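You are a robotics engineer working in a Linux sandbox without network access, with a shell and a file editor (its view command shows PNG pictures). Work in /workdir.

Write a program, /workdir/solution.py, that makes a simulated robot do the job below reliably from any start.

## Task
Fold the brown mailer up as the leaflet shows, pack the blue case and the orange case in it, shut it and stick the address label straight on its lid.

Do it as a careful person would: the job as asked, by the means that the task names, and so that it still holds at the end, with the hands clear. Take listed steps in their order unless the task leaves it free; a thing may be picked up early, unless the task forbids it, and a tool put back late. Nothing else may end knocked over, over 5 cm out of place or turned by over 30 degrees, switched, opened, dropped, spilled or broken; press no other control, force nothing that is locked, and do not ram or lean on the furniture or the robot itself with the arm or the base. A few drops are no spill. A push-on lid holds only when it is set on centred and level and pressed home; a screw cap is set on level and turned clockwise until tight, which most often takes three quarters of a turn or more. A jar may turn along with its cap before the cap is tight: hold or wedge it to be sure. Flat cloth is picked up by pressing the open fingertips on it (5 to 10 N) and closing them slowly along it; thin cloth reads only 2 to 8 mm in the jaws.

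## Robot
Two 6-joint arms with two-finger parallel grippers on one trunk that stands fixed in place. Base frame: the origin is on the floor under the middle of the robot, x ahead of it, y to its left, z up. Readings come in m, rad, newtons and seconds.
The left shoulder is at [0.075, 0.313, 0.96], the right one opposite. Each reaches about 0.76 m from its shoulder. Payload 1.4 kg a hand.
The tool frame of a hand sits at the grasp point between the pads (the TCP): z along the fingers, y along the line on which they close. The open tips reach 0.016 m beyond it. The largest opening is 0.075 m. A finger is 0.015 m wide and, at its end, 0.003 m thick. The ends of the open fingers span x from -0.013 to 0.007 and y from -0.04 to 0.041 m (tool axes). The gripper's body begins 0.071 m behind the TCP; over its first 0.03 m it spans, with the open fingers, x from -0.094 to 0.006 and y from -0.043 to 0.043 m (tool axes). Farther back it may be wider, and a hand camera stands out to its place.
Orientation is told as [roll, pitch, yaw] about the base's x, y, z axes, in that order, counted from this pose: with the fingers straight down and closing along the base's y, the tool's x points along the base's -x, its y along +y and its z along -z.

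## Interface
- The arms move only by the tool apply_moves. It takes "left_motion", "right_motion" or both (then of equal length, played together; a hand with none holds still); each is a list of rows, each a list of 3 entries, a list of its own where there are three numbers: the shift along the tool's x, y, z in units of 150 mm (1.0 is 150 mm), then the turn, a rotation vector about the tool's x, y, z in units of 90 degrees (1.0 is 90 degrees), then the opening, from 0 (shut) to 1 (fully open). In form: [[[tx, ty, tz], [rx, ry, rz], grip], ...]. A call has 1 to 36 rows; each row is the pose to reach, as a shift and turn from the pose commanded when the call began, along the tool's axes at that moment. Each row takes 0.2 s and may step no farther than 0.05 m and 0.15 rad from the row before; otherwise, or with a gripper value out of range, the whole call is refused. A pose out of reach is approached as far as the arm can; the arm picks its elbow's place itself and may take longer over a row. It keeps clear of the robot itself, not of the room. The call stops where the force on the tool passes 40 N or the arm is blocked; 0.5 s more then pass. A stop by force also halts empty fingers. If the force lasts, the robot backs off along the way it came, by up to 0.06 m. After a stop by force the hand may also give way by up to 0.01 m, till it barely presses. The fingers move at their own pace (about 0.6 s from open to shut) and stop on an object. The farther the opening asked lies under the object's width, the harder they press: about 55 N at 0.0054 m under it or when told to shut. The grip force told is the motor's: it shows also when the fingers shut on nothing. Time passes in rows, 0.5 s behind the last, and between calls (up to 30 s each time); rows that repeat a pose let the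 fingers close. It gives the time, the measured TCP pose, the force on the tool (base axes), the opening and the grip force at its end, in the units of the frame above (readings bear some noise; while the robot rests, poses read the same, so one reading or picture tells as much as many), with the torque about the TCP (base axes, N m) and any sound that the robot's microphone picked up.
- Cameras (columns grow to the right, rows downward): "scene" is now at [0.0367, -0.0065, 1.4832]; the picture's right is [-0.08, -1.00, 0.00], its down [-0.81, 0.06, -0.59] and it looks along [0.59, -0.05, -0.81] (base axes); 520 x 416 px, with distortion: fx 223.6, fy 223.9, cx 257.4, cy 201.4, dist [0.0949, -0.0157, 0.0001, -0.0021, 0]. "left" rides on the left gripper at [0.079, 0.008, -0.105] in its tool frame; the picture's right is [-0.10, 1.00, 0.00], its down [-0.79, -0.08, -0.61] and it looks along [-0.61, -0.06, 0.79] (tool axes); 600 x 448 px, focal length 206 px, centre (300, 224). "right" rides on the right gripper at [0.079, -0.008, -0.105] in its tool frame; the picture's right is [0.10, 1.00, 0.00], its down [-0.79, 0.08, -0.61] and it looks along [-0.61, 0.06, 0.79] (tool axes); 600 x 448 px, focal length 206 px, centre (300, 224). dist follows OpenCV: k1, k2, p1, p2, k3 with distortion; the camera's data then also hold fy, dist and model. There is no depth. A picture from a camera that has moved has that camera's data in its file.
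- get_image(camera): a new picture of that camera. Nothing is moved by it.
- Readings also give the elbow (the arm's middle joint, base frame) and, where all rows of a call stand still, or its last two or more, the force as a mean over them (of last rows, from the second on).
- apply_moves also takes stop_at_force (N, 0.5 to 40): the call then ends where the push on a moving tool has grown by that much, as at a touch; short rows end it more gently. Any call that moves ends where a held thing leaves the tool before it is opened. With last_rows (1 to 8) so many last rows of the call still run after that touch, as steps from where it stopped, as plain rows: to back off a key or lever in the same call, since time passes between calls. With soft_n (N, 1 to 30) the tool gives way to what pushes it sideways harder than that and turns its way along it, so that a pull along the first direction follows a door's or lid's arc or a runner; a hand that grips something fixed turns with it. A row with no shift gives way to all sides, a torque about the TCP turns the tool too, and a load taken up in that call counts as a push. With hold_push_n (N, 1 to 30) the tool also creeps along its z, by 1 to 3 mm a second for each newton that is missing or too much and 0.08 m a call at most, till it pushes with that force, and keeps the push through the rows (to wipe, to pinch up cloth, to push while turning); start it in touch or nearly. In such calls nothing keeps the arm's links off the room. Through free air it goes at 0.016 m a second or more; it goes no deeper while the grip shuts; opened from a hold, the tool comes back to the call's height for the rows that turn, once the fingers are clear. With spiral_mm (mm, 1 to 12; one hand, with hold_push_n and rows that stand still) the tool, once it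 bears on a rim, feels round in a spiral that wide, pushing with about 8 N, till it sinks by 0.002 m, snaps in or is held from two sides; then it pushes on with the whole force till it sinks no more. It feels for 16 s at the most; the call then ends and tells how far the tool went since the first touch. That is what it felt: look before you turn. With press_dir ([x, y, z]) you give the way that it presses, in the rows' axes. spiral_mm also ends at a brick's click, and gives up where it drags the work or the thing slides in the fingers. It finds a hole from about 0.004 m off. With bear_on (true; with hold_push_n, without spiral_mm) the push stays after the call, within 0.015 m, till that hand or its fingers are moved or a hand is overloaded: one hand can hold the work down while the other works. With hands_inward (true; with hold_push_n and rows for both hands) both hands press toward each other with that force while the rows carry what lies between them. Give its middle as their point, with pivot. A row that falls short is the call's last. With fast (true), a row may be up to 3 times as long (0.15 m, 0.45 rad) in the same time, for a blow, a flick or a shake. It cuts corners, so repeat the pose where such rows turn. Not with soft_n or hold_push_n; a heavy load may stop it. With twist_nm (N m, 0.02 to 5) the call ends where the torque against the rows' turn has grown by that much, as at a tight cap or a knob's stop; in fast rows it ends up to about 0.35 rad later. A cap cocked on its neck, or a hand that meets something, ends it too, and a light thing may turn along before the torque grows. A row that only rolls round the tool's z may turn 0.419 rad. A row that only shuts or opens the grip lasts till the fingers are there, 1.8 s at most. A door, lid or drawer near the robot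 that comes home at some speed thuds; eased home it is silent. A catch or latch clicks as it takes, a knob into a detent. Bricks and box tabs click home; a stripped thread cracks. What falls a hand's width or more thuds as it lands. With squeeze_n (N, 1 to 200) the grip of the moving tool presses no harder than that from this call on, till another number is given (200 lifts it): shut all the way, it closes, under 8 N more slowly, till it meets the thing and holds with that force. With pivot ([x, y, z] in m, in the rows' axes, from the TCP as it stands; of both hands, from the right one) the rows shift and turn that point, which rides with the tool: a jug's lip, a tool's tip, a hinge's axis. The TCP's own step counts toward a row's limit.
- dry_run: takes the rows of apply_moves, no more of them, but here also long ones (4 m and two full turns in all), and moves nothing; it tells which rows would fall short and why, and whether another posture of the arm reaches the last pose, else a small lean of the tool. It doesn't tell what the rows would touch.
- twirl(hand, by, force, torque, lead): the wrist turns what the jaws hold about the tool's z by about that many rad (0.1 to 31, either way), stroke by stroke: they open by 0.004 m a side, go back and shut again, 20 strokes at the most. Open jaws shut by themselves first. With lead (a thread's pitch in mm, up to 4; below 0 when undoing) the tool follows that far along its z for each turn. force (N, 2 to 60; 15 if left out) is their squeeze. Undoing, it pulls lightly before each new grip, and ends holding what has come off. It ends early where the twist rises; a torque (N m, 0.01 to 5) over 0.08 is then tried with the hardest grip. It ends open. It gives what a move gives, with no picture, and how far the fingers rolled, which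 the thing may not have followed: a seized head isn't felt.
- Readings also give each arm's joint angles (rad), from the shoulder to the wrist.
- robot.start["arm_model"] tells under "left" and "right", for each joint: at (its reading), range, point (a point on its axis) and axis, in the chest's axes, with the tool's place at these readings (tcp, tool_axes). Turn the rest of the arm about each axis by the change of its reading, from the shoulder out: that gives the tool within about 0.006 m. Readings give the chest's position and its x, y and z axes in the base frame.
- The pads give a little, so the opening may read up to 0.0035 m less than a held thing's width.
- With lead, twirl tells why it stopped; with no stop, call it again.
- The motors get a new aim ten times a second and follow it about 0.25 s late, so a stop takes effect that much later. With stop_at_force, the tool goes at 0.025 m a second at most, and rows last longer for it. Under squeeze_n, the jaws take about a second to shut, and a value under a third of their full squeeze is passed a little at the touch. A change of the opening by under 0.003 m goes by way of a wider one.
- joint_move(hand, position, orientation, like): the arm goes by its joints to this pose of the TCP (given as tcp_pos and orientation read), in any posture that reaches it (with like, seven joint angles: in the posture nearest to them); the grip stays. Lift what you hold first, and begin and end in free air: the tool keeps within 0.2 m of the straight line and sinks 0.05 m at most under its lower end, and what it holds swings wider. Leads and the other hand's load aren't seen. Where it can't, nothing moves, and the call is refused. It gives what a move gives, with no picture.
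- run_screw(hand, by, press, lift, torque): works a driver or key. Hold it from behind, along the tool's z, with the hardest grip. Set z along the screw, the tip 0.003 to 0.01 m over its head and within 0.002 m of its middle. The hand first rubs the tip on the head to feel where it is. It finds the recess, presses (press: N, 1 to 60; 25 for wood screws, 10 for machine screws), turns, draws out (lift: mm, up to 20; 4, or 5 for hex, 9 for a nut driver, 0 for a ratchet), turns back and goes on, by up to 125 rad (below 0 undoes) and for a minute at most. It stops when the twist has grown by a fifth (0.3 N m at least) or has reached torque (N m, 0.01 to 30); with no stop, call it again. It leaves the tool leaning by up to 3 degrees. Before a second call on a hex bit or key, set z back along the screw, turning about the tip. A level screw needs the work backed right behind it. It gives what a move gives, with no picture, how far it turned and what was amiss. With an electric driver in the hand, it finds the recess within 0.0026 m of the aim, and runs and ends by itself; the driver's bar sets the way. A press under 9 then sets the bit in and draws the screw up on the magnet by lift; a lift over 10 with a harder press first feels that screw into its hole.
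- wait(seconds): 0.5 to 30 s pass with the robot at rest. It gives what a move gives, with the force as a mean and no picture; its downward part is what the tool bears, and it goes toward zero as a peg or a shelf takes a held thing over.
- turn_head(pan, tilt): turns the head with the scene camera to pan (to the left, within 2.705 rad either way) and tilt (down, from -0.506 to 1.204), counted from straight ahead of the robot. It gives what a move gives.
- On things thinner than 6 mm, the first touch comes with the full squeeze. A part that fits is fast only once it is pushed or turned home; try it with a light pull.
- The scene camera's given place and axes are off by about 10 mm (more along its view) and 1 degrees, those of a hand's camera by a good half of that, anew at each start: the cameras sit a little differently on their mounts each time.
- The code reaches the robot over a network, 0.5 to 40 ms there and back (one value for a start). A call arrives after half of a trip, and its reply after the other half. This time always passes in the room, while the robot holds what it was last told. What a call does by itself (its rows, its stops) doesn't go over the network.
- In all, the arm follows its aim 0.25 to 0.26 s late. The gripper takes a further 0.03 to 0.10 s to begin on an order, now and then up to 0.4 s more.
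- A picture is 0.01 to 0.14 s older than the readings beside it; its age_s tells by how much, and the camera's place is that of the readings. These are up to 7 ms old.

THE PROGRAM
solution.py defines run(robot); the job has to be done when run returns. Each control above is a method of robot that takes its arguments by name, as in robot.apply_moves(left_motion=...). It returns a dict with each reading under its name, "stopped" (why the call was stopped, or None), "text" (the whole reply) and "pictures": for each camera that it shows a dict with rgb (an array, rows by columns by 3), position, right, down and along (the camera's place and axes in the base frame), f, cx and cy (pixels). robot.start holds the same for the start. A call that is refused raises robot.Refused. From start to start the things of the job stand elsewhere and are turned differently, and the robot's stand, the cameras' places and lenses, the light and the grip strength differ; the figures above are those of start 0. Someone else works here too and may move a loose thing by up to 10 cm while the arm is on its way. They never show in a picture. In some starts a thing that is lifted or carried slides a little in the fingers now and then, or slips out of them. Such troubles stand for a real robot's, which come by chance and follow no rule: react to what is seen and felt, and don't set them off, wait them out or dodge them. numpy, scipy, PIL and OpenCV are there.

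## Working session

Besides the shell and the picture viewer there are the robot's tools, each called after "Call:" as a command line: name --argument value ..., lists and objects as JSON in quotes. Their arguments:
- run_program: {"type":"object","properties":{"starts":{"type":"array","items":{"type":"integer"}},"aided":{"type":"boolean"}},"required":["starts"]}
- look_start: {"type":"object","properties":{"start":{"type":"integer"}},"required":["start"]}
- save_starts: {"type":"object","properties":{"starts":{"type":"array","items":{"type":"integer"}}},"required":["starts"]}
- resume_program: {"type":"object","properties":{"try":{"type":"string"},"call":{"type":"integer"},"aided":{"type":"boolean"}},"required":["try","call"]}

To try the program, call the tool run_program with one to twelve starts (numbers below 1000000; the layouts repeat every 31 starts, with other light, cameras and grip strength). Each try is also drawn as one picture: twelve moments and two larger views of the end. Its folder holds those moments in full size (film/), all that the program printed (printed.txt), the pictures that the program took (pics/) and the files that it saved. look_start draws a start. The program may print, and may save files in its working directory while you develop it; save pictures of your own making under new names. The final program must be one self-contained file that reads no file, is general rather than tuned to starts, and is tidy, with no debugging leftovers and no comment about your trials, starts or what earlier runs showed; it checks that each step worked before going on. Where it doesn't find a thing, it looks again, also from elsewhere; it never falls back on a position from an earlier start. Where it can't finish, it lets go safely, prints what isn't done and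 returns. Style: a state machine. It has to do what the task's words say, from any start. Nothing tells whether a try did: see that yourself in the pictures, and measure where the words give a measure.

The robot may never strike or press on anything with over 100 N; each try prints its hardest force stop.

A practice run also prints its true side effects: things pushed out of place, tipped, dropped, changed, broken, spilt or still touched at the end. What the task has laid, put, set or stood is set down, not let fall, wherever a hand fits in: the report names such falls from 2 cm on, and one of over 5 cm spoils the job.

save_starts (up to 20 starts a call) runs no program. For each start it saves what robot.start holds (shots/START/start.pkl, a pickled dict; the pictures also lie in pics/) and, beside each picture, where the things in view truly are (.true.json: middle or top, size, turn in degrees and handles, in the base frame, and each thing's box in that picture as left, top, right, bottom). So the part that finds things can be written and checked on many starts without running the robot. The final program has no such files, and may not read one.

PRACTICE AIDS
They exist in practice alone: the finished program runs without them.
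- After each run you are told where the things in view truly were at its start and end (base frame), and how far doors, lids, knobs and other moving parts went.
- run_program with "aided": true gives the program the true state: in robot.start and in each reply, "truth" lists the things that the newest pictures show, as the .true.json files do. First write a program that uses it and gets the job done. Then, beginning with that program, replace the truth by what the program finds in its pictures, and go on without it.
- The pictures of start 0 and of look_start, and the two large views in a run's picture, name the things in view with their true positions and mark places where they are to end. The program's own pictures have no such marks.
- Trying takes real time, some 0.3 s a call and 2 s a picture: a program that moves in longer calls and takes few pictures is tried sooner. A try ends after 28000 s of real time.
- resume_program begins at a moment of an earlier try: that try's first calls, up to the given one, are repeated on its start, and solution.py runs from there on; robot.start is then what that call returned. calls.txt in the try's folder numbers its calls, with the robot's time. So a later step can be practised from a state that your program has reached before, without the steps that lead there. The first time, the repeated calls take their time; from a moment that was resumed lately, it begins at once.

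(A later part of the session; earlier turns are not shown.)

```bash
cd /workdir && cat src/g_poses.py src/h_layout.py
```

```text
# ---------------------------------------------------------------- waypoints on the mailer (degrees and millimetres)

FRONT_GRASP = (42, 19, 33)
HANG = {"roll": 17, "pitch": -32}
SIDE_SWING = {"left": 25, "right": 28}
FLAP_LEAN = {"left": 32, "right": 44}
PACKING_LEAN = 25
CASE_LEANS = (25, 10, 40, -5, 55, -20, -35)


def heading(azimuth, rise, swing=0, camera=1):
    """Tool axes with one pad above the other: the wrist lies toward an azimuth, raised, then swung toward the camera's side."""
    return rot_z(azimuth * DEG) @ aim(lean(90 - rise, 0), EY * camera) @ rot_y(-swing * DEG)


def across(hand, forward, outward):
    """Tool axes with the jaws across the front and back of the box, leaning to its front and to the hand's own side."""
    s = -SIDE[hand]
    return rot_x(forward * DEG) @ rot_y(s * outward * DEG) @ aim(-EZ, s * EX)


def astride(hand, outward, forward):
    """Tool axes with the jaws across a side wall, leaning to the hand's own side and to the front."""
    return rot_y(-SIDE[hand] * outward * DEG) @ rot_x(forward * DEG) @ aim(-EZ, -EY)


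def finger_toward(R, way):
    return np.sign(R[:, 1] @ way)


def turned(way, point, vector, shift=(0, 0, 0)):
    Q = rot(vector)
    return Way(point + Q @ (way.p - point) + shift, Q @ way.R, way.grip, way.push)


def side_folds(hand, outer, rolled):
    """The folds of a side: its outer wall, and the two creases that roll the inner wall over it."""
    return {hand + " outer": outer, hand + " top": rolled / 2, hand + " inner": rolled / 2}


def side_done(hand):
    return side_folds(hand, 90, 180) | {hand + " front ear": 89, hand + " back ear": 89, "back": 83}


def end_way(m, lift, r, tilt, grip, above=0, inward=0, up=0, down=0):
    """The left hand's lower fingertip at the end of the flat left side, which is lifted by an angle."""
    along, normal = rot_y(lift * DEG) @ -EX, rot_y(lift * DEG) @ EZ
    R = m.R @ heading(180, 90 - tilt)
    return at_tip(m.at(*[-FLOOR_X, -24, 1.5] + along * r + normal * above), R, grip, finger_toward(R, -EZ),
                  m.way(*normal * up - along * inward - EZ * down))


def hanging(m):
    """The blank as it hangs from the left hand, with its flap on the table and its front wall up in the air."""
    return m.but(HANG, propped=1)


def lifted_way(m):
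    """The left hand holding the hanging blank by the end of its left side."""
    return at_tip(m.at(-184, -22, 8), m.R @ rot_x(-2 * DEG) @ heading(180, 3), push=(0, 0, 0.3))


def front_way(m, grasp, push=(0, 0)):
    """The right hand on the front wall, wherever the folds put that. The push is to the back and up."""
    x, r, swing = grasp
    point, Q = m.on("front", x, -FLOOR_Y - r)
    return at_tip(point, Q @ heading(-90, 0, swing), push=m.way(0, *push))


def spun(m, to, t):
    """The mailer part of the way to another place, turning about the middle of its back crease."""
    return m.placed((0, FLOOR_Y), m.at(0, FLOOR_Y, 0) * (1 - t) + to.at(0, FLOOR_Y, 0) * t, m["yaw"] + (to["yaw"] - m["yaw"]) * t)


def swung_back(m, to, t):
    """The mailer, held by its front wall, part of the way from being creased to another place: it turns first."""
    place = m.placed((0, FLOOR_Y), spun(m, to, t ** 4).at(0, FLOOR_Y, 0), m["yaw"] + (to["yaw"] - m["yaw"]) * t)
    return place.but(plate=84 - 36 * t ** 0.5, front=2, z=0.01)


def side_way(m, hand, outer, rolled, tilt, r=38, y=-8, off=6, above=0, grip=0, press=0, pull=(0, 0)):
    """A fingertip on the outside of a side's inner wall, r from its crease. The pull is outward and up."""
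    s = -SIDE[hand]
    point, Q = m.but(side_folds(hand, outer, rolled)).on(hand + " inner", s * (145 + r), y, -off)
    R = m.R @ astride(hand, tilt, SIDE_SWING[hand])
    return at_tip(point + EZ * above / 1000, R, grip, finger_toward(R, m.R @ rot_y(s * tilt * DEG) @ EX * -s),
                  Q[:, 2] * press + m.way(s * pull[0], 0, pull[1]))


def roll_way(m, hand, rolled, r, outside, pull):
    """One fingertip on the inner wall of an upright side, and the other one some way outside the side."""
    inside = abs(m.own(side_way(m, hand, 92, rolled, 0, r, off=0).tip)[0])
    return side_way(m, hand, 92, rolled, 0, r, off=0, grip=(85 + outside - inside) / 75, pull=pull)


def side_grip(m, hand, grip=0):
    """The jaws round a finished side wall."""
    return at_tip(m.at(-SIDE[hand] * 80, 0, 14), m.R @ astride(hand, 0, 25), grip)


def case_grip(case, grip, forward=PACKING_LEAN):
    """The jaws round a case, leaning along it."""
    return at_tip(case.at(0, 0, 8), case.R @ astride("left", 0, forward), grip)


def flap_grip(m, hand, tilt, r, grip, push=(0, 0)):
    """The jaws round the tuck flap, r from its crease. The push is to the back and up."""
    return at_tip(m.on("flap", -SIDE[hand] * 25, FLAP_Y + r)[0], m.R @ across(hand, tilt, FLAP_LEAN[hand]), grip, push=m.way(0, *push))


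def flap_press(m, tilt, grip, off=2, press=0, down=0):
    """The left hand's front fingertip on the outside of the tuck flap."""
    point, Q = m.on("flap", -12, FLAP_Y + 37, -off)
    R = m.R @ across("left", tilt, 35)
    return at_tip(point, R, grip, finger_toward(R, m.way(0, -1, 0)), Q[:, 2] * press - EZ * down)


def flap_span(m, tilt, r, down, forward=0):
    """The left hand's front fingertip on the tuck flap and its other one on the lid, which keeps the flap bent."""
    point, (crease, Q) = m.on("flap", -12, FLAP_Y + r, 0)[0], m.on("lid", -12, FLAP_Y, 0)
    R = m.R @ across("left", tilt, 35)
    front = finger_toward(R, m.way(0, -1, 0))
    gap = (crease - point) @ Q[:, 2] / (-front * R[:, 1] @ Q[:, 2])
    return at_tip(point, R, gap / OPENING, front, m.way(0, -forward, -down))


def lid_press(m, off=0, press=0):
    """The right hand's closed fingertips on the lid."""
    point, Q = m.on("lid", 45, LID_Y + 75, -off)
    return at_tip(point, m.R @ across("right", 0, 40), push=Q[:, 2] * press)


def label_way(thing, hold, point, grip, rise=25, down=0):
    """The right hand as it holds the label (swing, camera's side), at a point in the label's own frame or in the box's."""
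    swing, camera = hold
    return at_tip(thing.at(*point), thing.R @ heading(-90, rise, swing * camera, camera), grip, push=-EZ * down)


def wipe_way(m, x, y, z, down=0):
    return at_tip(m.at(x, y, z), m.R @ aim(lean(30, 160), -EX), push=-EZ * down)


# ---------------------------------------------------------------- choosing where on the table each piece of work is done

WALLS_UP = {"front": 88, "back": 75}
BOXED = side_done("left") | side_done("right") | {"front": 82}
WINGS_IN = {"left wing": 95, "right wing": 95}
SHUT = BOXED | WINGS_IN | {"front": 88, "back": 90, "lid": 90, "flap": 90}
LABEL_X = 18
BLANK_MIDDLE = np.array([0.0, 40.0])


def scoop_scenes(m, before):
    for r, tilt in ((123, 10), (124, 42), (98, 62)):
        yield m, {"left": end_way(m, 0, r, tilt, 0.3, above=-1)}


def handover_scenes(m, before):
    way = front_way(hanging(m).but(front=4), FRONT_GRASP).but(grip=0.9)
    yield hanging(m), {"left": lifted_way(hanging(m)), "right": way}
    yield hanging(m), {"left": lifted_way(hanging(m)).back(0.05, 0.6), "right": way.back(0.06)}
    for t in (0.3, 0.6):
        yield before.toward(m, t).but({name: angle * t for name, angle in HANG.items()}, propped=1), {}


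def held_up(m):
    """A scene with the mailer in the right hand."""
    return m, {"right": front_way(m, FRONT_GRASP)}


def raising_scenes(m, before):
    for plate, front in ((20, 8), (50, 3), (84, 2)):
        yield held_up(m.but(plate=plate, front=front))
    yield held_up(before.toward(m, 0.6).but(pitch=-25, roll=6, propped=1))


def creasing_scenes(m, before):
    for plate in (84, 115, 150):
        yield held_up(m.but(plate=plate))
    for t in (0.25, 0.5, 0.75):
        yield held_up(spun(before, m, t).but(plate=80, z=0.008))


def left_scenes(m, before):
    yield from side_scenes(m, "left")
    yield held_up(m.but(front=8, plate=36))
    for t in (0.3, 0.6, 0.8, 1):
        yield held_up(swung_back(before, m, t))


def right_scenes(m, before):
    yield from side_scenes(m, "right")
    yield before.toward(m, 0.5).but(WALLS_UP | side_done("left"), z=0.012), {}


def side_scenes(m, hand):
    m = m.but(WALLS_UP | (side_done("left") if hand == "right" else {}))
    holder = front_way(m, FRONT_GRASP) if hand == "left" else side_grip(m, "left")
    yield m, {OTHER[hand]: holder.but(push=-14 * EZ), hand: side_way(m, hand, 0, 0, 60, r=78, above=20)}
    for outer, rolled, tilt, grip in ((50, 0, 42, 0), (92, 30, 5, 0), (92, 95, 0, 0.8), (92, 180, 0, 0.2)):
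        yield m.but(side_folds(hand, outer, rolled)), {hand: side_way(m, hand, outer, rolled, tilt, grip=grip)}


def closing_scenes(m, before):
    m = m.but(BOXED)
    for hand in HANDS:
        yield m, {hand: flap_grip(m.but(flap=10), hand, 25, 14, 0.8).back(0.05)}
        yield m, {hand: flap_grip(m.but(lid=-3, flap=28), hand, 20, 12, 0)}
    yield m, {"right": flap_grip(m.but(lid=-24, flap=118), "right", 85, 12, 0)}
    yield m, {"left": flap_press(m.but(flap=60), 5, 1, off=25)}
    yield m, {"left": flap_span(m.but(back=90, lid=73, flap=104), 20, 26, 0), "right": lid_press(m.but(lid=84))}
    for x in (-30, 30):
        yield m, {"left": case_grip(Case(x=m.at(x, 0, 0)[0], y=m.at(x, 0, 0)[1], yaw=m["yaw"]), 0.7)}
    yield m, {"left": wipe_way(m, LABEL_X, 30, 58)}


def labelling_scenes(m, hold):
    for point, rise in (((LABEL_X, -50, 75), 25), ((LABEL_X, -14, 62), 25), ((LABEL_X, -8, 120), 30)):
        yield m, {"right": label_way(m, hold, point, 0.16, rise)}


# For each piece of work: where the mailer best lies for it (x, y, yaw), and some moments of it and of the way there.
STATIONS = {
    "scoop": ((0.43, 0.08, -70), scoop_scenes),
    "handover": ((0.42, 0.07, -65), handover_scenes),
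    "raising": ((0.425, 0.08, -66), raising_scenes),
    "creasing": ((0.385, 0.153, -150), creasing_scenes),
    "left": ((0.432, 0.05, -78), left_scenes),
    "right": ((0.44, 0.12, -85), right_scenes),
    "closing": ((0.41, 0.06, -78), closing_scenes)}


def rim_points(thing, step=0.02):
    slabs = thing.slabs()
    corners = [outline @ R.T + t for R, t, outline, _ in slabs]
    return np.vstack(corners + [carried(slabs, *rim_of(thing, step)[:2])])


BLANK_RIM = rim_points(Mailer(), 0.03) - [0, 0, TABLE]


def blank_between(a, b, t):
    """The flat blank part of the way between two places, turning about its middle."""
    return a.placed(BLANK_MIDDLE, a.at(*BLANK_MIDDLE, 0) * (1 - t) + b.at(*BLANK_MIDDLE, 0) * t, a["yaw"] + (b["yaw"] - a["yaw"]) * t)


def strokes_between(a, b):
    """The places at which the strokes end that slide the blank from one place to another."""
    n = max(abs(b["yaw"] - a["yaw"]) / 52, np.linalg.norm(b.at(*BLANK_MIDDLE, 0) - a.at(*BLANK_MIDDLE, 0)) / 0.17)
    return [blank_between(a, b, k / np.ceil(n)) for k in range(1, int(np.ceil(n)) + 1)] if n > 0.02 else []


def swept(places):
    """The blank's rim all along its way through some places."""
    steps = [blank_between(a, b, t) for a, b in zip(places, places[1:]) for t in (0.2, 0.4, 0.6, 0.8, 1)]
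    return [BLANK_RIM @ m.R.T + m.middle for m in steps]


class Layout(Cell):
    """The robot with a plan of its table."""

    def __init__(self, robot):
        super().__init__(robot)
        self.stations = {}
        self.label_hold = self.label_rise = None

    def scenes(self, name, m):
        names = list(STATIONS)
        yield from STATIONS[name][1](m, self.stations.get(names[names.index(name) - 1]))
        if name == "closing":
            yield from labelling_scenes(m.but(SHUT), self.label_hold)

    def choose_label_hold(self, boxes):
        """A way to pinch the label that has room at the feeder, and also over a box in one of some places."""
        space = self.space("right", but=("mailer", "other arm", "feeder", *CASES))
        options = [(1e-4 * abs(swing) + 1e-4 * abs(rise - 25) + 0.001 * (camera < 0), ((swing, camera), rise))
                   for swing in (-20, 0, 20, 40) for camera in (1, -1) for rise in (15, 25, 35, 45)]

        def gaps(option):
            hold, rise = option
            for point in ((0, -62, 13), (0, -24, 1), (0, -10, 75)):
                way = label_way(self.label, hold, point, 0.5, rise)
                yield min(space.gap(way, ["joints"]), 0.1 * self["right"].joint_margin(way))
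            yield 0.1 * max(min(self["right"].joint_margin(ways["right"]) for _, ways in labelling_scenes(m, hold)) for m in boxes)

        (self.label_hold, self.label_rise), room = best_of(options, gaps, 0.02)
        note("label hold", self.label_hold, self.label_rise, "room %.0f" % (room * 1000))  #DEV

    def scene_gaps(self, scenes, but=()):
        """The room that the mailer and the arms have in some scenes: to other things, to the joints' stops and on the table."""
        things = self.obstacles(but)
        for m, ways in scenes:
            for hand, way in ways.items():
                margin = self[hand].joint_margin(way)
                yield min(0.008 + 0.085 * margin, 0.4 * margin)
                gaps = Space(self[hand], things).gaps(way)
                yield min(gaps[name] for name in things)
                yield from (min(gaps[name] + 0.013, 3 * gaps[name]) for name in ("trunk", "shoulder"))
                if way.push[2] < -5:
                    asked = Way(*chain(hand, self[hand].aims(way))[:2], 0)
                    yield Space(self[hand], {}).gaps(asked)["trunk"] + 0.015
                if way.tip[2] < TABLE + 0.012 and hand == "left":
                    yield way.tip[0] - self.bench.edge
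            rim = rim_points(m, 0.04)
            yield min(thing.distance(rim).min() for thing in things.values())
            yield min(m.at(x, -FLOOR_Y, 0)[0] for x in (-FLOOR_X, FLOOR_X)) - self.bench.edge + 0.025 + m.middle[2] - TABLE + m["plate"]

    def choose_station(self, name, but=()):
        x, y, yaw = STATIONS[name][0]
        options = [(0.06 * np.hypot(dx, 0.6 * dy) + 1.5e-4 * abs(turn), Mailer(x=x + dx, y=y + dy, yaw=yaw + turn))
                   for dx in np.arange(-0.075, 0.08, 0.015) for dy in np.arange(-0.125, 0.13, 0.025) for turn in range(-35, 22, 7)]
        self.stations[name], room = best_of(options, lambda m: self.scene_gaps(self.scenes(name, m), but), 0.025)
        note("station", name, self.stations[name], "room %.0f" % (room * 1000))  #DEV

    def slide_path(self, but=()):
        """The places through which the blank slides to the first station in few strokes and clear of everything."""
        start, goal, things = self.mailer, self.stations["scoop"], self.obstacles(but).values()
        options, short = [], wrap(goal["yaw"] - start["yaw"], 360)
        for turn in (short, short - 360 * np.sign(short)) if abs(short) > 120 else (short,):
            end = goal.but(yaw=start["yaw"] + turn)
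            stops = [[]] + [[start.placed(BLANK_MIDDLE, (x, y), start["yaw"] + turn * t) for t in shares]
                            for x in np.arange(0.37, 0.55, 0.035) for y in np.arange(-0.04, 0.22, 0.035) for shares in ((0.2,), (0.5,), (0, 1))]
            for places in ([start, *between, end] for between in stops):
                path = [start] + [m for a, b in zip(places, places[1:]) for m in strokes_between(a, b)]
                length = sum(np.linalg.norm(b.at(*BLANK_MIDDLE, 0) - a.at(*BLANK_MIDDLE, 0)) for a, b in zip(path, path[1:]))
                options.append((0.003 * len(path) + 0.02 * length, path))

        def gaps(path):
            yield min(m.at(*BLANK_MIDDLE, 0)[0] for m in path[1:] or path) - self.bench.edge - 0.05
            for k, rim in enumerate(swept(path)):
                yield min(thing.distance(rim).min() for thing in things) + (0.008 if k == 0 else 0)

        path, room = best_of(options, gaps, 0.02)
        note("slide path", *path[1:], "room %.0f" % (room * 1000))  #DEV
        return path

    def work_balls(self):
        """Balls that fill what the mailer and the hands will sweep near the table."""
        parts = [np.c_[rim, np.zeros(len(rim))] for rim in swept(self.slide_path(but=CASES))]
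        for name, station in self.stations.items():
            for m, ways in self.scenes(name, station):
                rim = rim_points(m)
                parts += [np.c_[rim, np.zeros(len(rim))]] + [arm_balls(hand, way) for hand, way in ways.items()]
        balls = np.vstack(parts)
        return balls[balls[:, 2] - balls[:, 3] < TABLE + 0.05]

    def case_room(self, name, case, mailer, forward=PACKING_LEAN):
        """The room that the left hand has for taking up a case with some lean."""
        space = self.space("left", mailer, but=(name, "other arm"))
        ways = [case_grip(case, 0.9, forward).but(EZ * up) for up in (0, 0.05)]
        flat = [panel for panel, (R, t) in space.frames.items() if R[2, 2] > 0.99 and t[2] < TABLE + 0.004]
        return min(min(space.gap(way, ["table", "joints"] + flat), 0.12 * self["left"].joint_margin(way)) for way in ways)

    def parking_place(self, name, balls, forward):
        """A place for a case that is out of the way, and from which it can be packed later."""
        case, box, rim = self.cases[name], self.stations["closing"].but(BOXED), rim_points(self.mailer)
        others = self.obstacles([name]).values()
        options = [(0.01 * np.hypot(x - case["x"], y - case["y"]) + 3e-5 * abs(yaw + 90), Case(x=x, y=y, yaw=yaw))
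                   for x in np.arange(self.bench.edge + 0.04, 0.68, 0.015) for y in np.arange(0.1, 0.56, 0.015)
                   for yaw in (-150, -120, -90, -60, -35)]

        def gaps(place):
            yield (place.distance(balls[:, :3]) - balls[:, 3]).min()
            yield place.distance(rim).min()
            corners = rim_points(place)
            yield min(thing.distance(corners - EZ * 0.006).min() for thing in others) + 0.005
            yield corners[:, 0].min() - self.bench.edge + 0.015
            yield self.case_room(name, place, box) + 0.008
            yield self.case_room(name, place, self.mailer, forward) + 0.008

        place, room = best_of(options, gaps, 0.025)
        note("parking", name, place, "room %.0f" % (room * 1000))  #DEV
        return place, room
```

```bash
cd /workdir && cat src/b_rig.py src/f_cell.py
```

```text
# ---------------------------------------------------------------- moving the arms

OPENING = 0.075
TIP = 0.016
STIFFNESS = np.array([80.0, 80.0, 80.0, 11.0, 10.0, 10.0])
FRICTION_LAG = np.array([3.0, 7.5, 6.0, 4.5, 4.5, 4.5]) * 1e-3
USUAL_OFFSETS, USUAL_SHIFT = np.array([0, -0.03, 0.01, 0, 0, 0]), np.array([0.004, 0, -0.001])


class Trouble(Exception):
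    """A step could not be done."""


class Slipped(Trouble):
    """A held thing has left the jaws."""


class Way:
    """A waypoint: true tool position and axes, the opening, and the force that the fingertips are to exert."""

    def __init__(self, p, R, grip, push=(0, 0, 0)):
        self.p, self.R, self.grip, self.push = np.array(p, float), R, grip, np.array(push, float)

    @property
    def tip(self):
        return self.p + self.R[:, 2] * TIP

    def back(self, distance, grip=None):
        """The waypoint drawn back along the fingers, with no push."""
        return self.but(-self.R[:, 2] * distance, grip, (0, 0, 0))

    def but(self, shift=(0, 0, 0), grip=None, push=None):
        return Way(self.p + shift, self.R, self.grip if grip is None else grip, self.push if push is None else push)

    def toward(self, other, t):
        return Way(self.p + (other.p - self.p) * t, self.R @ rot(rotvec(self.R.T @ other.R) * t),
                   self.grip + (other.grip - self.grip) * t, self.push + (other.push - self.push) * t)


def at_tip(point, R, grip=0.0, finger=0, push=(0, 0, 0)):
    """The waypoint that puts the end of a finger (+1, -1; 0 for their middle) at a point."""
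    return Way(point - R @ [0, finger * grip * OPENING / 2, TIP], R, grip, push)


def in_steps(last, goals, step, turn, ramp=1.0):
    """Rows (a waypoint for each hand) that lead through others with no more than a given shift, turn and change of force."""
    rows = []
    for goal in goals:
        n = max(max(np.linalg.norm(way.p - last[h].p) / step, np.linalg.norm(rotvec(last[h].R.T @ way.R)) / turn,
                    np.linalg.norm(way.push - last[h].push) / ramp) for h, way in goal.items())
        n = max(1, int(np.ceil(n - 1e-6)))
        rows += [{h: last[h].toward(way, k / n) for h, way in goal.items()} for k in range(1, n + 1)]
        last = goal
    return rows


class Arm:
    """One arm: what it was last told, how its readings map to where it truly is, and the width of what it holds."""

    def __init__(self, hand, reply):
        self.hand = hand
        self.offsets, self.shift = USUAL_OFFSETS, USUAL_SHIFT
        self.mount_p, self.mount_R = np.zeros(3), np.eye(3)
        self.trend = np.zeros(6)
        self.holds, self.taken_at, self.load = 0.0, None, None
        self.update(reply)
        self.resync(self.gap / OPENING)

    def update(self, reply):
        h = self.hand
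        self.read = (np.array(reply[h + "_tcp_pos"], float),
                     Rotation.from_euler("xyz", reply[h + "_orientation"]).as_matrix() @ DOWN)
        self.force = np.array(reply[h + "_wrist_force"], float)
        self.gap, self.squeeze = float(reply[h + "_finger_gap"]), float(reply[h + "_grip_force"])

    def resync(self, grip):
        self.told = self.read
        self.goal = Way(*self.pose, min(grip, 1.0))
        self.last_q = joints_for(self.hand, *self.read)

    @property
    def pose(self):
        p, R = chain(self.hand, sagged(self.hand, joints_for(self.hand, *self.read)) + self.offsets)[:2]
        return p + self.shift, R

    @property
    def now(self):
        return Way(*self.pose, min(self.gap / OPENING, 1.0))

    def tip(self, finger=0):
        p, R = self.pose
        return p + R @ [0, finger * self.gap / 2, TIP]

    def stiffness(self, way):
        """The force that each metre of lag at the fingertips stands for."""
        p, R, points, axes = chain(self.hand, joints_for(self.hand, way.p, way.R))
        levers = np.cross(axes, way.tip - points)
        return np.linalg.inv(levers.T @ (levers / STIFFNESS[:, None]))

    def joint_margin(self, way):
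        """How far the arm is from the end of its joints' range at a waypoint, both as it is read and in truth.
        A quarter metre of reach counts as a radian."""
        (read, read_reach), (true, true_reach) = (solve_joints(self.hand, way.p - shift, way.R) for shift in (self.shift, 0))
        q = np.array([read - self.offsets, true])
        return min(np.delete(q - Q_LOW, 2, 1).min(), (Q_HIGH - q).min(), 4 * read_reach, 4 * true_reach)

    def aims(self, way):
        """The joint angles to ask for at a waypoint, allowing for the joints' offsets and softness."""
        q = joints_for(self.hand, way.p - self.shift, way.R)
        p, R, points, axes = chain(self.hand, q)
        torque = np.sum(axes * np.cross(p + R[:, 2] * TIP - points, way.push), 1)
        return 2 * q - sagged(self.hand, q) - self.offsets + torque / STIFFNESS

    def order(self, way):
        """The pose to command next for a waypoint, allowing for the joints' friction too."""
        if self.joint_margin(way) < -0.06:
            raise Trouble("a pose is out of the %s arm's reach" % self.hand)
        q = self.aims(way)
        self.trend = np.clip(self.trend + (q - self.last_q) / FRICTION_LAG, -1, 1)
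        self.last_q = q
        return chain(self.hand, np.clip(q + self.trend * FRICTION_LAG, Q_LOW + 0.01, Q_HIGH - 0.01))[:2]


class Rig:
    """Both arms and the cameras."""

    def __init__(self, robot):
        self.robot = robot
        self.reply = robot.start
        self.clicks = 0
        self.arms = {h: Arm(h, robot.start) for h in HANDS}

    def __getitem__(self, hand):
        return self.arms[hand]

    def take(self, reply):
        self.reply = reply
        self.clicks += "heard: click" in reply["text"]
        for arm in self.arms.values():
            arm.update(reply)
        dev_reply(self, reply)  #DEV

    def wait(self, seconds):
        self.take(self.robot.wait(seconds=seconds))

    def move(self, paths, step=0.035, turn=0.11, ramp=2.0, rest=0, **options):
        """Lead one or both hands through waypoints, in step with each other. Tells whether they got there."""
        paths = {h: path if isinstance(path, list) else [path] for h, path in paths.items()}
        goals = [{h: path[min(i, len(path) - 1)] for h, path in paths.items()} for i in range(max(map(len, paths.values())))]
        ways = in_steps({h: self[h].goal for h in paths}, goals, step, turn, ramp)
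        rows = [{h: Way(*self[h].order(way[h]), way[h].grip) for h in paths} for way in ways + ways[-1:] * rest]
        while rows:
            rows = in_steps({h: Way(*self[h].told, self[h].goal.grip) for h in rows[0]}, rows, 0.049, 0.148)
            played = self._play(rows[:36], options)
            if not played:
                dev_moved(self, paths, False)  #DEV
                return False
            if self.reply["stopped"]:
                held = {h: Way(*arm.order(arm.goal), arm.goal.grip) for h, arm in self.arms.items() if h not in paths}
                rows, played = [held | row for row in rows], played - 1
            rows = rows[played:]
        dev_moved(self, paths, True)  #DEV
        for h in paths:
            self[h].goal = goals[-1][h]
        return True

    def _play(self, rows, options):
        """Play up to 36 rows. Tells how many of them were begun, or 0 if it is no use going on."""
        motion = {}
        for h in rows[0]:
            p, R = self[h].told
            motion[h + "_motion"] = [[(R.T @ (row[h].p - p) / 0.15).tolist(), (rotvec(R.T @ row[h].R) / (np.pi / 2)).tolist(),
                                      float(np.clip(row[h].grip, 0, 1))] for row in rows]
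        self.take(self.robot.apply_moves(**motion, **options))
        text = self.reply["text"]
        stop = re.search(r"stopped in row (\d+)", text)
        short = re.search(r"\(row (\d+): [^;]*; short by ([\d.]+) m and ([\d.]+) rad", text)
        if not self.reply["stopped"] and not short:
            for h, row in rows[-1].items():
                self[h].told = row.p, row.R
            return len(rows)
        last = int((stop or short)[1]) if stop or short else len(rows)
        for h, row in rows[last - 1].items():
            self[h].resync(row.grip)
        if not self.reply["stopped"]:
            return last if float(short[2]) < 0.02 and float(short[3]) < 0.12 else 0
        for arm in self.arms.values():
            arm.told = arm.read
        loose = re.search(r"\((\w+) hand\): the held thing left the tool", text)
        return last if loose and (self[loose[1]].gap > 0.0012 or self[loose[1]].goal.grip) else 0


# ---------------------------------------------------------------- the robot at its table

CASES = ("blue", "orange")
FINGER_ENDS = np.array([[0.005, -0.039, TIP], [0.005, 0.039, TIP]])
SHIFT_PER_WRIST_OFFSET = np.array([0.19, 0, -0.04])
LOOSE = {"x": 0.006, "y": 0.006, "yaw": 3}
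ADRIFT = {"x": 0.008, "y": 0.008, "z": 0.012, "yaw": 2, "roll": 3, "pitch": 3}


def lean(tilt, toward):
    """The way that the fingers point when the wrist leans by some degrees toward an azimuth."""
    return rot_z(toward * DEG) @ rot_y(tilt * DEG) @ -EZ


def leanings(tilts, step=20):
    """Tool axes of many kinds, each with how far it leans."""
    return [(tilt, aim(lean(tilt, toward), rot_z(camera * DEG)[:, 0])) for tilt in tilts
            for toward in (range(0, 360, step) if tilt else [0]) for camera in range(0, 360, step)]


def camera_of(picture):
    return np.array(picture["position"], float), np.array([picture["right"], picture["down"], picture["along"]], float).T


class Cell(Rig):
    """The robot together with what it knows of the things on its table."""

    def __init__(self, robot):
        super().__init__(robot)
        self.mailer = self.bench = self.feeder = self.label = self.scene_camera = None
        self.cases, self.warmth, self.lens = {}, {}, {}
        for hand in HANDS:
            (p, R), (at, axes) = self[hand].read, camera_of(robot.start["pictures"][hand])
            self.lens[hand] = R.T @ (at - p), R.T @ axes

    # ------------------------------------------------------------ going places

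    def obstacles(self, but=()):
        things = self.cases | {"feeder": self.feeder, "bench": self.bench}
        return {name: thing for name, thing in things.items() if thing is not None and name not in but}

    def space(self, hand, mailer=None, other=None, but=()):
        return Space(self[hand], self.obstacles(but), None if "mailer" in but else mailer or self.mailer,
                     None if "other arm" in but else other or self[OTHER[hand]].now)

    def run(self, hand, *ways, **options):
        """Lead one hand through waypoints that nothing should stop it on."""
        self.run_both({hand: list(ways)}, **options)

    def run_both(self, paths, **options):
        arrived = self.move(paths, **options)
        for hand, arm in self.arms.items():
            if arm.goal.grip:
                arm.holds = 0.0
            elif arm.gap < 0.25 * arm.holds:
                arm.holds = 0.0
                raise Slipped("what the %s hand held has slipped out" % hand)
        if not arrived:
            raise Trouble("a move was stopped: %s" % (self.reply["stopped"] or "out of reach"))

    def go(self, hand, way, margin=0.02, **space):
        """Take a hand to a waypoint through free air."""
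        space, start = self.space(hand, **space), self[hand].goal
        ways = space.route(start, way, margin) or space.route(start, way, margin / 3) or space.route(start, way, -0.003)
        if not ways:
            raise Trouble("the %s arm finds no clear way" % hand)
        self.run(hand, *ways, step=0.045, turn=0.14)

    def park(self, *hands):
        for hand in hands or HANDS:
            if not self.parked(hand):
                self.go(hand, PARK[hand])

    def parked(self, hand):
        return np.linalg.norm(self[hand].goal.p - PARK[hand].p) < 0.01

    # ------------------------------------------------------------ looking

    def camera_at(self, hand, p, R):
        """Where a hand's camera is when its tool is at a pose."""
        arm, (at, axes) = self[hand], self.lens[hand]
        return p + R @ (arm.mount_p + arm.mount_R @ at), R @ arm.mount_R @ axes

    def look(self, camera="scene"):
        reply = self.robot.get_image(camera=camera)
        picture = reply["pictures"][camera]
        if camera == "scene":
            p, R = self.scene_camera or camera_of(picture)
        else:
            p, R = self.camera_at(camera, *self[camera].pose)
        view = View(picture, p, R, self.warmth.get(camera), np.vstack([arm_balls(h, self[h].now) for h in HANDS]))
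        if view.warmth is None:
            view.warmth = self.warmth[camera] = table_warmth(view)
        dev_view(self, camera, view, reply)  #DEV
        return view

    def peer(self, hand, point, eye):
        """A view of a point, which a hand's camera takes from a place in the room."""
        space, (at, axes) = self.space(hand), self.camera_at(hand, np.zeros(3), np.eye(3))
        options = []
        for _, R in leanings((0, 20, 40, 60)):
            off = np.linalg.norm(unit(point - eye) @ R @ axes - unit([0, -0.5, 1]))
            if off < 0.4:
                options.append((0.02 * off, Way(eye - R @ at, R, 1.0)))
        way, room = best_of(options, lambda way: [space.gap(way)], 0.03)
        note("peer room %.0f" % (room * 1000))  #DEV
        if room < 0.003:
            raise Trouble("the %s hand has no room to look from" % hand)
        self.go(hand, way)
        return self.look(hand)

    def find_blank(self, view, free):
        """Look for the flat blank anywhere on the table."""
        rough, _ = search(view, Mailer(x=0.42), view.evidence("card"), range(0, 360, 6), (0.15, 0.7), (-0.35, 0.4), step=0.005)
        return Fit(rough, [view], free)

    def find_case(self, name, view, x=(0.15, 0.78), y=(-0.35, 0.55)):
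        start = Case(x=np.mean(x), y=np.mean(y))
        rough, filled = search(view, start, view.evidence(name), range(0, 180, 12), x, y, height=0.012, step=0.003)
        fit = Fit(rough, [view], {"x": 0.004, "y": 0.004, "yaw": 8}, name)
        note("case", name, "filled %.2f" % filled, fit)  #DEV
        return fit.thing if filled > 0.15 and fit.count > 12 and fit.share > 0.28 else None

    def find_label(self, view):
        """The white label on the dark feeder, from which it stands out toward the robot."""
        feeder, filled = search(view, Feeder(x=0.5, y=-0.3), view.evidence("dark"), range(0, 90, 10),
                                (self.bench.edge + 0.07, 0.78), (-0.5, 0.1), height=0.05)
        rough, bright = search(view, Label(x=feeder["x"], y=feeder["y"], z=0.075), view.evidence("bright"), range(-175, 0, 10),
                               (feeder["x"] - 0.07, feeder["x"]), (feeder["y"] - 0.06, feeder["y"] + 0.06), height=0.075, step=0.003)
        fit = Fit(rough, [view], {"x": 0.004, "y": 0.004, "yaw": 6}, "bright")
        note("label filled %.2f %.2f" % (filled, bright), fit)  #DEV
        if filled < 0.05 or bright < 0.25 or fit.share < 0.5:
            raise Trouble("the label isn't to be seen")
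        self.set_label(fit.thing)

    def set_label(self, label):
        x, y, _ = label.at(0, 48, 0)
        self.label, self.feeder = label, Feeder(x=x, y=y, yaw=label["yaw"])

    def survey(self, view):
        """Find the cases, the label with its feeder and the rest of what stands on the table."""
        for name in CASES:
            self.cases[name] = self.find_case(name, view)
        self.bench = Bench(view, [])
        self.find_label(view)
        things = [thing for thing in (self.mailer, self.feeder, self.label, *self.cases.values()) if thing]
        self.bench = Bench(view, things)

    # ------------------------------------------------------------ learning where the hands and cameras truly are

    def sighting_poses(self, hand, count):
        """Postures as different as can be from which a hand's camera sees much of the blank."""
        space, random = self.space(hand, other=PARK[OTHER[hand]]), np.random.default_rng(1)
        rim, poses = carried(self.mailer.slabs(), *rim_of(self.mailer, 0.03)[:2]), []
        for _ in range(6000):
            tip = self.mailer.at(0, 40, 0) + random.uniform([-0.17, -0.12, 0.07], [0.12, 0.3, 0.17]) * [1, SIDE[hand], 1]
            way = at_tip(tip, aim(lean(random.uniform(0, 70), random.uniform(0, 360)), random.normal(size=3) * [1, 1, 0]), 1.0)
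            at, axes = self.camera_at(hand, way.p, way.R)
            x, y, z = ((rim - at) @ axes).T
            seen = (z > 0.08) & (z < 0.4) & (abs(x) < 1.3 * z) & (y > -z) & (y < 0.25 * abs(x) - 0.1 * z)
            if seen.mean() > 0.5 and space.gap(way) > 0.04:
                poses.append(way)
                if len(poses) == 8 * count:
                    break
        if len(poses) < count:
            raise Trouble("the %s hand finds too few places to look at the blank from" % hand)
        joints = np.array([joints_for(hand, way.p, way.R) for way in poses]) * [1.5, 1, 1, 1, 1.5, 0.7]
        apart = np.linalg.norm(joints[:, None] - joints, axis=2)
        chosen, tour = [apart.sum(1).argmin()], []
        while len(chosen) < count:
            chosen.append(apart[chosen].min(0).argmax())
        while chosen:
            tour.append(min(chosen, key=lambda k: apart[tour[-1], k] if tour else 0))
            chosen.remove(tour[-1])
        return [poses[k] for k in tour]

    def sight_blank(self, view):
        """The pose of a view's camera in the blank's own frame, or None if the blank isn't well seen."""
        m = self.mailer
        rough, _ = search(view, m, view.evidence("card"), range(-9, 10, 3), (m["x"] - 0.08, m["x"] + 0.08),
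                          (m["y"] - 0.08, m["y"] + 0.08), step=0.005)
        for start in (m, rough):
            fit = Fit(start, [view], ADRIFT)
            fit = Fit(fit.thing, [view], {name: size / 2 for name, size in ADRIFT.items()})
            if fit.count > 90 and fit.share > 0.8:
                return fit.thing.own(view.p) / 1000, fit.thing.R.T @ view.R

    def calibrate(self, count=11):
        """Work out the errors of the joints and of the cameras' mounts from many pictures of the flat blank."""
        shots, tips = [], {(hand, finger): [] for hand in HANDS for finger in (0, 1)}
        first = self.sight_blank(self.look())
        for hand in HANDS:
            for way in self.sighting_poses(hand, count):
                self.go(hand, way, margin=0.035)
                view = self.look(hand)
                shots.append([hand, sagged(hand, joints_for(hand, *self[hand].read)), view, None])
                for finger in (0, 1):
                    pixel = fingertip(view.rgb, finger)
                    if pixel is not None:
                        tips[hand, finger].append((pixel - view.centre) / view.focal)
            self.park(hand)
        last = self.sight_blank(self.look())
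        if not first or not last or np.linalg.norm(first[0] - last[0]) > 0.012:
            raise Trouble("the blank didn't lie still while it was looked at")
        for _ in range(3):
            for shot in shots:
                hand, q, view, sighting = shot
                view.p, view.R = self.camera_by_joints(hand, q)
                shot[3] = sighting or self.sight_blank(view)
            self.solve_errors([(hand, q, *sighting) for hand, q, _, sighting in shots if sighting], tips)
            if all(shot[3] for shot in shots):
                break
        note("sightings", [sum(1 for shot in shots if shot[0] == h and shot[3]) for h in HANDS], [len(t) for t in tips.values()])  #DEV
        if not all(tips.values()) or any(sum(1 for shot in shots if shot[0] == h and shot[3]) < 6 for h in HANDS):
            raise Trouble("the hands' cameras saw too little")
        self.scene_camera = self.mailer.at(*last[0] * 1000), self.mailer.R @ last[1]

    def camera_by_joints(self, hand, q):
        p, R = chain(hand, q + self[hand].offsets)[:2]
        return self.camera_at(hand, p + self[hand].shift, R)

    def solve_errors(self, sightings, tips):
        """Fit the blank's place and each arm's joint offsets, shift and camera mount to the sightings and the fingertips."""
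        def adopt(values):
            for arm, v in zip(self.arms.values(), values[3:].reshape(2, 15)):
                arm.offsets, arm.shift = v[:6], v[6:9] + v[3] * SHIFT_PER_WRIST_OFFSET
                arm.mount_p, arm.mount_R = v[9:12], rot(v[12:])
            self.mailer = self.mailer.but(x=values[0], y=values[1], yaw=values[2])

        def misses(values):
            adopt(values)
            out = [(values - usual) / spread]
            for hand, q, at, axes in sightings:
                p, R = self.camera_by_joints(hand, q)
                turn = rotvec(R @ (self.mailer.R @ axes).T)
                out += [(p - self.mailer.at(*at * 1000) + np.cross(turn, -EZ * at[2])) / 0.001, turn / (0.3 * DEG)]
            for (hand, finger), seen in tips.items():
                if seen:
                    p, R = self.camera_at(hand, np.zeros(3), np.eye(3))
                    end = (FINGER_ENDS[finger] - p) @ R
                    out.append((end[:2] / end[2] - np.median(seen, 0)) / 0.0015)
            return np.concatenate(out)

        usual = np.r_[self.mailer["x"], self.mailer["y"], self.mailer["yaw"], np.tile(np.r_[USUAL_OFFSETS, USUAL_SHIFT, np.zeros(6)], 2)]
        spread = np.r_[0.03, 0.03, 3, np.tile([0.008, 0.008, 0.012, 0.05, 0.03, 0.04] + [0.004] * 3 + [0.008] * 3 + [0.012] * 3, 2)]
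        solution = least_squares(misses, usual, x_scale=spread, loss="soft_l1", f_scale=1.5, max_nfev=20)
        adopt(solution.x)
        note("solved rms %.2f" % np.sqrt(np.mean(solution.fun ** 2)), *[(np.degrees(a.offsets), a.shift * 1e3) for a in self.arms.values()])  #DEV
        for arm in self.arms.values():
            arm.goal = Way(*arm.pose, arm.goal.grip)
```

```bash
cd /workdir && cat src/c_model.py | head -130; cat dev/hooks.py; cat l
```

```text
# ---------------------------------------------------------------- shapes of the mailer and the arms

CARD = 0.003
FLOOR_X, FLOOR_Y, EAR_X, WALL = 83.3, 49.4, 80.0, 55.2
LID_X, LID_Y, FLAP_Y = 72.0, 104.7, 200.2


def both_ways(half):
    return half + [(-x, y) for x, y in half[::-1] if x]


def panel_table():
    """Each panel: its parent, a point and the axis of its crease, and its outline in the flat blank (mm)."""
    panels = {
        "floor": (None, (0, FLOOR_Y), -EX, both_ways([(FLOOR_X, -FLOOR_Y), (FLOOR_X, FLOOR_Y)])),
        "front": ("floor", (0, -FLOOR_Y), -EX, both_ways([(0, -93.5), (8, -97), (12, -104), (80, -104), (80, -FLOOR_Y)])),
        "back": ("floor", (0, FLOOR_Y), EX, both_ways([(80, FLOOR_Y), (80, LID_Y)])),
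        "lid": ("back", (0, LID_Y), EX, both_ways([(LID_X, LID_Y), (LID_X, FLAP_Y)])),
        "flap": ("lid", (0, FLAP_Y), EX, both_ways([(67.3, FLAP_Y), (67.3, 225), (64.5, 237), (57, 245), (45, 248)]))}
    ear = [(80, 52.7), (120, 52.7), (124.3, 57), (124.3, 87), (100, 101), (80, 102.5)]
    at_sides = {
        "front ear": ("front", EAR_X, [(x, -y) for x, y in ear[::-1]]),
        "back ear": ("back", EAR_X, ear),
        "outer": ("floor", FLOOR_X, [(FLOOR_X, -51.2), (138.5, -51.2), (138.5, 51.2), (FLOOR_X, 51.2)]),
        "top": ("outer", 138.5, [(138.5, -47), (145, -47), (145, 47), (138.5, 47)]),
        "inner": ("top", 145, [(145, -46.7), (198.3, -44), (198.3, -9), (201, -9), (201, 9), (198.3, 9), (198.3, 44), (145, 46.7)]),
        "wing": ("lid", LID_X, [(72, 107), (80, 108), (90, 113.5), (105, 128.5), (117, 147), (117, 176.5), (72, 193)])}
    for hand in HANDS:
        s = -SIDE[hand]
        for name, (parent, crease, outline) in at_sides.items():
            parent = parent if parent in panels else hand + " " + parent
            panels[hand + " " + name] = (parent, (s * crease, 0), -s * EY, [(s * x, y) for x, y in outline[::s]])
    return {name: (parent, np.array([*point, 500 * CARD]) / 1000, axis, np.array([[x, y, 500 * CARD] for x, y in outline]) / 1000)
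            for name, (parent, point, axis, outline) in panels.items()}


PANELS = panel_table()


class Thing:
    """Something on the table: its place in metres, its turns and folds in degrees. Its own points are in millimetres."""

    def __init__(self, **state):
        self.state = state
        self.middle = np.array([self["x"], self["y"], TABLE + self["z"]])
        self.R = rot_z(self["yaw"] * DEG) @ rot_y(self["roll"] * DEG) @ rot_x(self["pitch"] * DEG)

    def __getitem__(self, name):
        return self.state.get(name, 0.0)

    def but(self, changes=None, **more):
        return type(self)(**self.state | (changes or {}) | more)

    def at(self, x, y, z):
        return self.middle + self.way(x, y, z) / 1000

    def way(self, x, y, z):
        return self.R @ np.array([x, y, z], float)

    def own(self, point):
        return (point - self.middle) @ self.R * 1000

    def placed(self, own, point, yaw):
        """The thing turned to a yaw, with one of its own points at a point of the table."""
        x, y = np.array(point[:2]) - rot_z(yaw * DEG)[:2, :2] @ own / 1000
        return self.but(x=x, y=y, yaw=yaw)

    def toward(self, other, t):
        return self.but(x=self["x"] + (other["x"] - self["x"]) * t, y=self["y"] + (other["y"] - self["y"]) * t,
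                        yaw=self["yaw"] + wrap(other["yaw"] - self["yaw"], 360) * t)


class Block(Thing):
    """A box that stands on its middle point."""
    SIZE = np.zeros(3)

    def slabs(self):
        """The plates that it is made of: their axes, origin, outline in their middle plane and thickness."""
        corners = np.array([(1, -1, 1), (1, 1, 1), (-1, 1, 1), (-1, -1, 1)]) * self.SIZE / 2
        return [(self.R, self.middle, corners, self.SIZE[2])]

    def distance(self, points):
        own = (points - self.middle) @ self.R
        out = np.c_[abs(own[:, :2]) - self.SIZE[:2] / 2, own[:, 2] - self.SIZE[2]]
        return np.linalg.norm(np.maximum(out, 0), axis=1) + np.minimum(out.max(1), 0)


class Case(Block):
    SIZE = np.array([0.044, 0.078, 0.017])


class Feeder(Block):
    SIZE = np.array([0.12, 0.118, 0.075])


class Label(Block):
    SIZE = np.array([0.05, 0.07, 0.0004])


class Mailer(Thing):
    """The blank with its folds. Its x runs to its right side, its y to the lid. "plate" lifts the floor off the back wall.
    With "propped", its height is such that its lowest corner touches the table."""

    def __init__(self, **state):
        super().__init__(**state)
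        if self["propped"]:
            self.middle[2] += TABLE + CARD / 2 - min((outline @ R[2] + t[2]).min() for R, t, outline, _ in self.slabs())
            del self.frames

    @cached_property
    def frames(self):
        """For each panel the turn and shift that take it from the flat blank to its place in the room."""
        frames = {None: (self.R, self.middle)}
        for name, (parent, point, axis, _) in PANELS.items():
            R, t = frames[parent]
            angle = self[name] + (self["plate"] if name in ("floor", "back") else 0)
            turn = rot(axis * angle * DEG)
            frames[name] = R @ turn, t + R @ (point - turn @ point)
        del frames[None]
        return frames

    def slabs(self):
        return [(R, t, PANELS[name][3], CARD) for name, (R, t) in self.frames.items()]

    def on(self, panel, x, y, z=1.5):
        """Where a point of the flat blank is now, and the axes of its panel."""
        R, t = self.frames[panel]
        return R @ [x, y, z] / 1000 + t, R


# ---- development hooks
import pickle, time, os, traceback
np.set_printoptions(precision=1, suppress=True, linewidth=250)
LOG = open('log.txt', 'a')
TRUTH, CLOCK, VIEWS = {}, [0.0], []
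def true_state(name):
    t = TRUTH.get(name)
    return t and dict(x=t['centre'][0], y=t['centre'][1], yaw=t['yaw'])
def true_folds():
    return {n[13:].replace('wall top','top').replace(' wall','').replace('lid wing','wing').replace('tuck ',''): t['now'] for n, t in TRUTH.items() if 'now' in t and 'mailer' in n}
short = lambda n: ''.join(w[0] for w in n.split()) if ' ' in n else n
def show(a):
    if isinstance(a, Fit): return '%s n%d/%.2f' % (show(a.thing), a.count, a.share) + ' sd ' + ' '.join('%.1f' % (v * (1000 if k in 'xyz' else 1)) for k, v in a.spread.items())
    if isinstance(a, Thing): return '<' + ' '.join('%s %.0f' % (short(k), v * (1000 if k in ('x', 'y', 'z') else 1)) for k, v in a.state.items() if not isinstance(a, Mailer) or k in ('x', 'y', 'z', 'yaw', 'roll', 'pitch', 'plate', 'front', 'back', 'lid', 'flap')) + '>'
    if isinstance(a, float): return '%.3f' % a
    return str(a).replace('array', '').replace('\n', '')
def note(*a): print('%4.0f' % CLOCK[0], *map(show, a), file=LOG, flush=True)
def dev_truth(reply):
    if 'truth' in reply: TRUTH.update({t['name']: t for t in reply['truth']})
SEEN = {}
def dev_folds(force=False):
    out = []
    for k, v in sorted(true_folds().items()):
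        if abs(v - SEEN.get(k, 0)) > (1.5 if k == 'back' else 2.5) or (force and abs(v) > 3): SEEN[k] = v; out.append('%s %.0f' % (short(k), v))
    return ' '.join(out)
def dev_off(m):
    t = TRUTH.get('brown mailer')
    if not t or not m: return ''
    R, c = m.frames['floor']; d = (np.array(t['centre']) - (c + R[:, 2] * .0012)) @ rot_z(m['yaw'] * DEG) * 1000
    return 'm %.0f %.0f %.0f' % tuple(d) + (' %.0fd' % wrap(t['yaw'] - m['yaw'], 360) if t['tilt'] < 60 else '') + (' t%d' % t['tilt'] if t['tilt'] else '')
LAST = {}
def dev_reply(rig, reply):
    CLOCK[0] = reply.get('time', CLOCK[0]); dev_truth(reply); LAST['n'] = LAST.get('n', 0) + 1
    for l in reply['text'].split('\n'):
        if l and (':' not in l or any(k in l for k in ('reach', 'sound', 'heard', 'click', 'stop'))) and 'so far' not in l: note('   >>', l[:200])
def dev_moved(rig, paths, ok):
    names = [f.name for f in traceback.extract_stack() if f.name not in ('run', 'run_both', 'move', 'dev_moved', 'work', '<module>', '<lambda>')]
    m = getattr(rig, 'mailer', None); folds = dev_folds()
    if not m or ('go' in names and not folds and ok) or 'calibrate' in names: return
    o = ['  .' + names[-1][:10]]
    for h in paths:
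        a = rig[h]; Z = rot_z(m['yaw'] * DEG); w = paths[h][-1]
        o.append('%s(%.0f %.0f %.0f) lag(%.0f %.0f %.0f) g%.1f' % (h[0], *((a.tip() - m.middle * [1, 1, 0] - EZ * TABLE) @ Z * 1000), *((a.tip() - w.tip) @ Z * 1000), a.gap * 1000))
    note(*o, folds, '|', dev_off(m))
def dev_fit(cell, fit, free, views=()):
    if views: dev_save('fit_%d' % views[0].number, dict(state=fit.thing.state, views=[v.number for v in views], free=free, start=cell.mailer.state))
    T = true_folds(); m = fit.thing
    note('  fit n%d/%.2f' % (fit.count, fit.share), dev_off(m), *['%s %.0f(%s)' % (short(k), m[k] * (1000 if k in 'xyz' else 1), '%.0f' % T[k] if k in T else '') for k in free or {} if k not in ('x', 'y', 'yaw')])
STOP = []
class Halt(Exception): pass
CALLS = [0]
class Counted:
    def __init__(s, robot): s._r = robot
    def __getattr__(s, name):
        f = getattr(s._r, name)
        if name in ('start', 'Refused'): return f
        def call(**k):
            CALLS[0] += 1; r = f(**k); CLOCK[0] = r.get('time', CLOCK[0]); return r
        return call
def dev_state(cell, state):
    note('STATE', state, '#%d' % CALLS[0], 'at', cell.mailer, dev_folds(True), 'cpu %.0f' % time.process_time())
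    dev_save('at_%s' % state, freeze(cell.__dict__) | {'_time': CLOCK[0], '_call': CALLS[0]})
    if state in STOP: raise Halt()
def dev_run(robot, stop=(), state=None, before=None):
    import glob
    STOP.extend(stop); dev_truth(robot.start); robot = Counted(robot); t = robot.start.get('time', 0)
    if t > 0:
        for path in sorted(glob.glob('/workdir/runs/*/at_*.pkl'), key=os.path.getmtime, reverse=True):
            d = pickle.load(open(path, 'rb'))
            if abs(d['_time'] - t) < 0.08 and (not state or path.endswith('at_%s.pkl' % state)): break
        else: note('NO STATE FOR', t); return
        job = object.__new__(Job); job.__dict__.update(getattr(Job, 'dev_defaults', {})); job.__dict__.update(thaw(d)); job.robot, job.reply = robot, robot.start
        state = os.path.basename(path)[3:-4]; CALLS[0] = d.get('_call', 0); CLOCK[0] = t; note('resumed', path)
    else: job = Job(robot)
    try:
        if before: state = before(job) or state
        job.work(*[state] * bool(state)); note('DONE', dev_folds(True))
    except Halt: note('HALT')
    except Exception as e: note('FAIL', repr(e)[:150], [(f.name, f.lineno) for f in traceback.extract_tb(e.__traceback__)][2:], dev_folds(True))
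    return job
def dev_side(tag):
    T = true_folds(); a, b, c = (T.get('left ' + k, 0) for k in ('outer', 'top', 'inner'))
    note('  side', tag, '%.1f %.1f %.1f' % (a, b, c), 'end %.1f' % (55.2 * np.sin(a * DEG) + 6.5 * np.sin((a + b) * DEG) + 53.3 * np.sin((a + b + c) * DEG)))
def dev_view(cell, camera, view, reply):
    dev_truth(reply)
    if 'truth' in reply or True:
        v = dict(view.__dict__); v['rgb'] = cv2.imencode('.png', np.uint8(np.clip(view.rgb + .5, 0, 255)))[1]; v['open'] = cv2.imencode('.png', np.uint8(view.open))[1]
        n = len(VIEWS); VIEWS.append(camera); view.number = n
        with open('views.pkl', 'ab') as f: pickle.dump(dict(n=n, t=CLOCK[0], camera=camera, view=v, belief=cell.mailer and cell.mailer.state, truth=dict(TRUTH)), f)
def dev_save(name, data): pickle.dump(data, open(name + '.pkl', 'wb'))
def freeze(o):
    if isinstance(o, Thing): return ('thing', type(o).__name__, o.state)
    if isinstance(o, (Way, Arm, Bench)): return ('object', type(o).__name__, freeze(o.__dict__))
    if isinstance(o, dict): return {k: freeze(v) for k, v in o.items() if k not in ('robot', 'reply')}
    if isinstance(o, list): return [freeze(v) for v in o]
    return o
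def thaw(o):
    if isinstance(o, tuple) and o and isinstance(o[0], str) and o[0] == 'thing': return globals()[o[1]](**o[2])
    if isinstance(o, tuple) and o and isinstance(o[0], str) and o[0] == 'object':
        x = object.__new__(globals()[o[1]]); x.__dict__.update(thaw(o[2])); return x
    if isinstance(o, dict): return {k: thaw(v) for k, v in o.items()}
    if isinstance(o, list): return [thaw(v) for v in o]
    return o
def dev_keep(cell, name):
    dev_save(name, freeze(cell.__dict__)); note('kept', name, cell.reply['time'])
def compare(cell, tag=''):
    o = [tag]
    for name, t in (('brown mailer', cell.mailer), ('blue case', cell.cases.get('blue')), ('orange case', cell.cases.get('orange')), ('address label', cell.label)):
        s = true_state(name)
        if s and t: o.append('%s %.0f %.0f %.1f' % (name[:4], (t['x'] - s['x']) * 1e3, (t['y'] - s['y']) * 1e3, wrap(t['yaw'] - s['yaw'], 180)))
    note('belief-truth', *o)
def dev_trouble(job, e):
    note('TROUBLE', repr(e)[:150], [(f.name, f.lineno) for f in traceback.extract_tb(e.__traceback__)][1:], dev_folds(True))
def dev_label():
    l, m = TRUTH.get('address label'), TRUTH.get('brown mailer')
    if l and m: note('true label', (np.array(l['centre']) - m['centre']) @ rot_z(m['yaw'] * DEG) * 1000, 'turn', wrap(l['yaw'] - m['yaw'], 180), 'tilt', l['tilt'], l['foot_top_z'])
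#!/bin/bash
# usage: l [start] [tail n]
d=$(ls -d /workdir/runs/*_start${1:-*}|tail -1); echo $d
cat $d/log.txt | cut -c1-220 | tail -${2:-1000}
```

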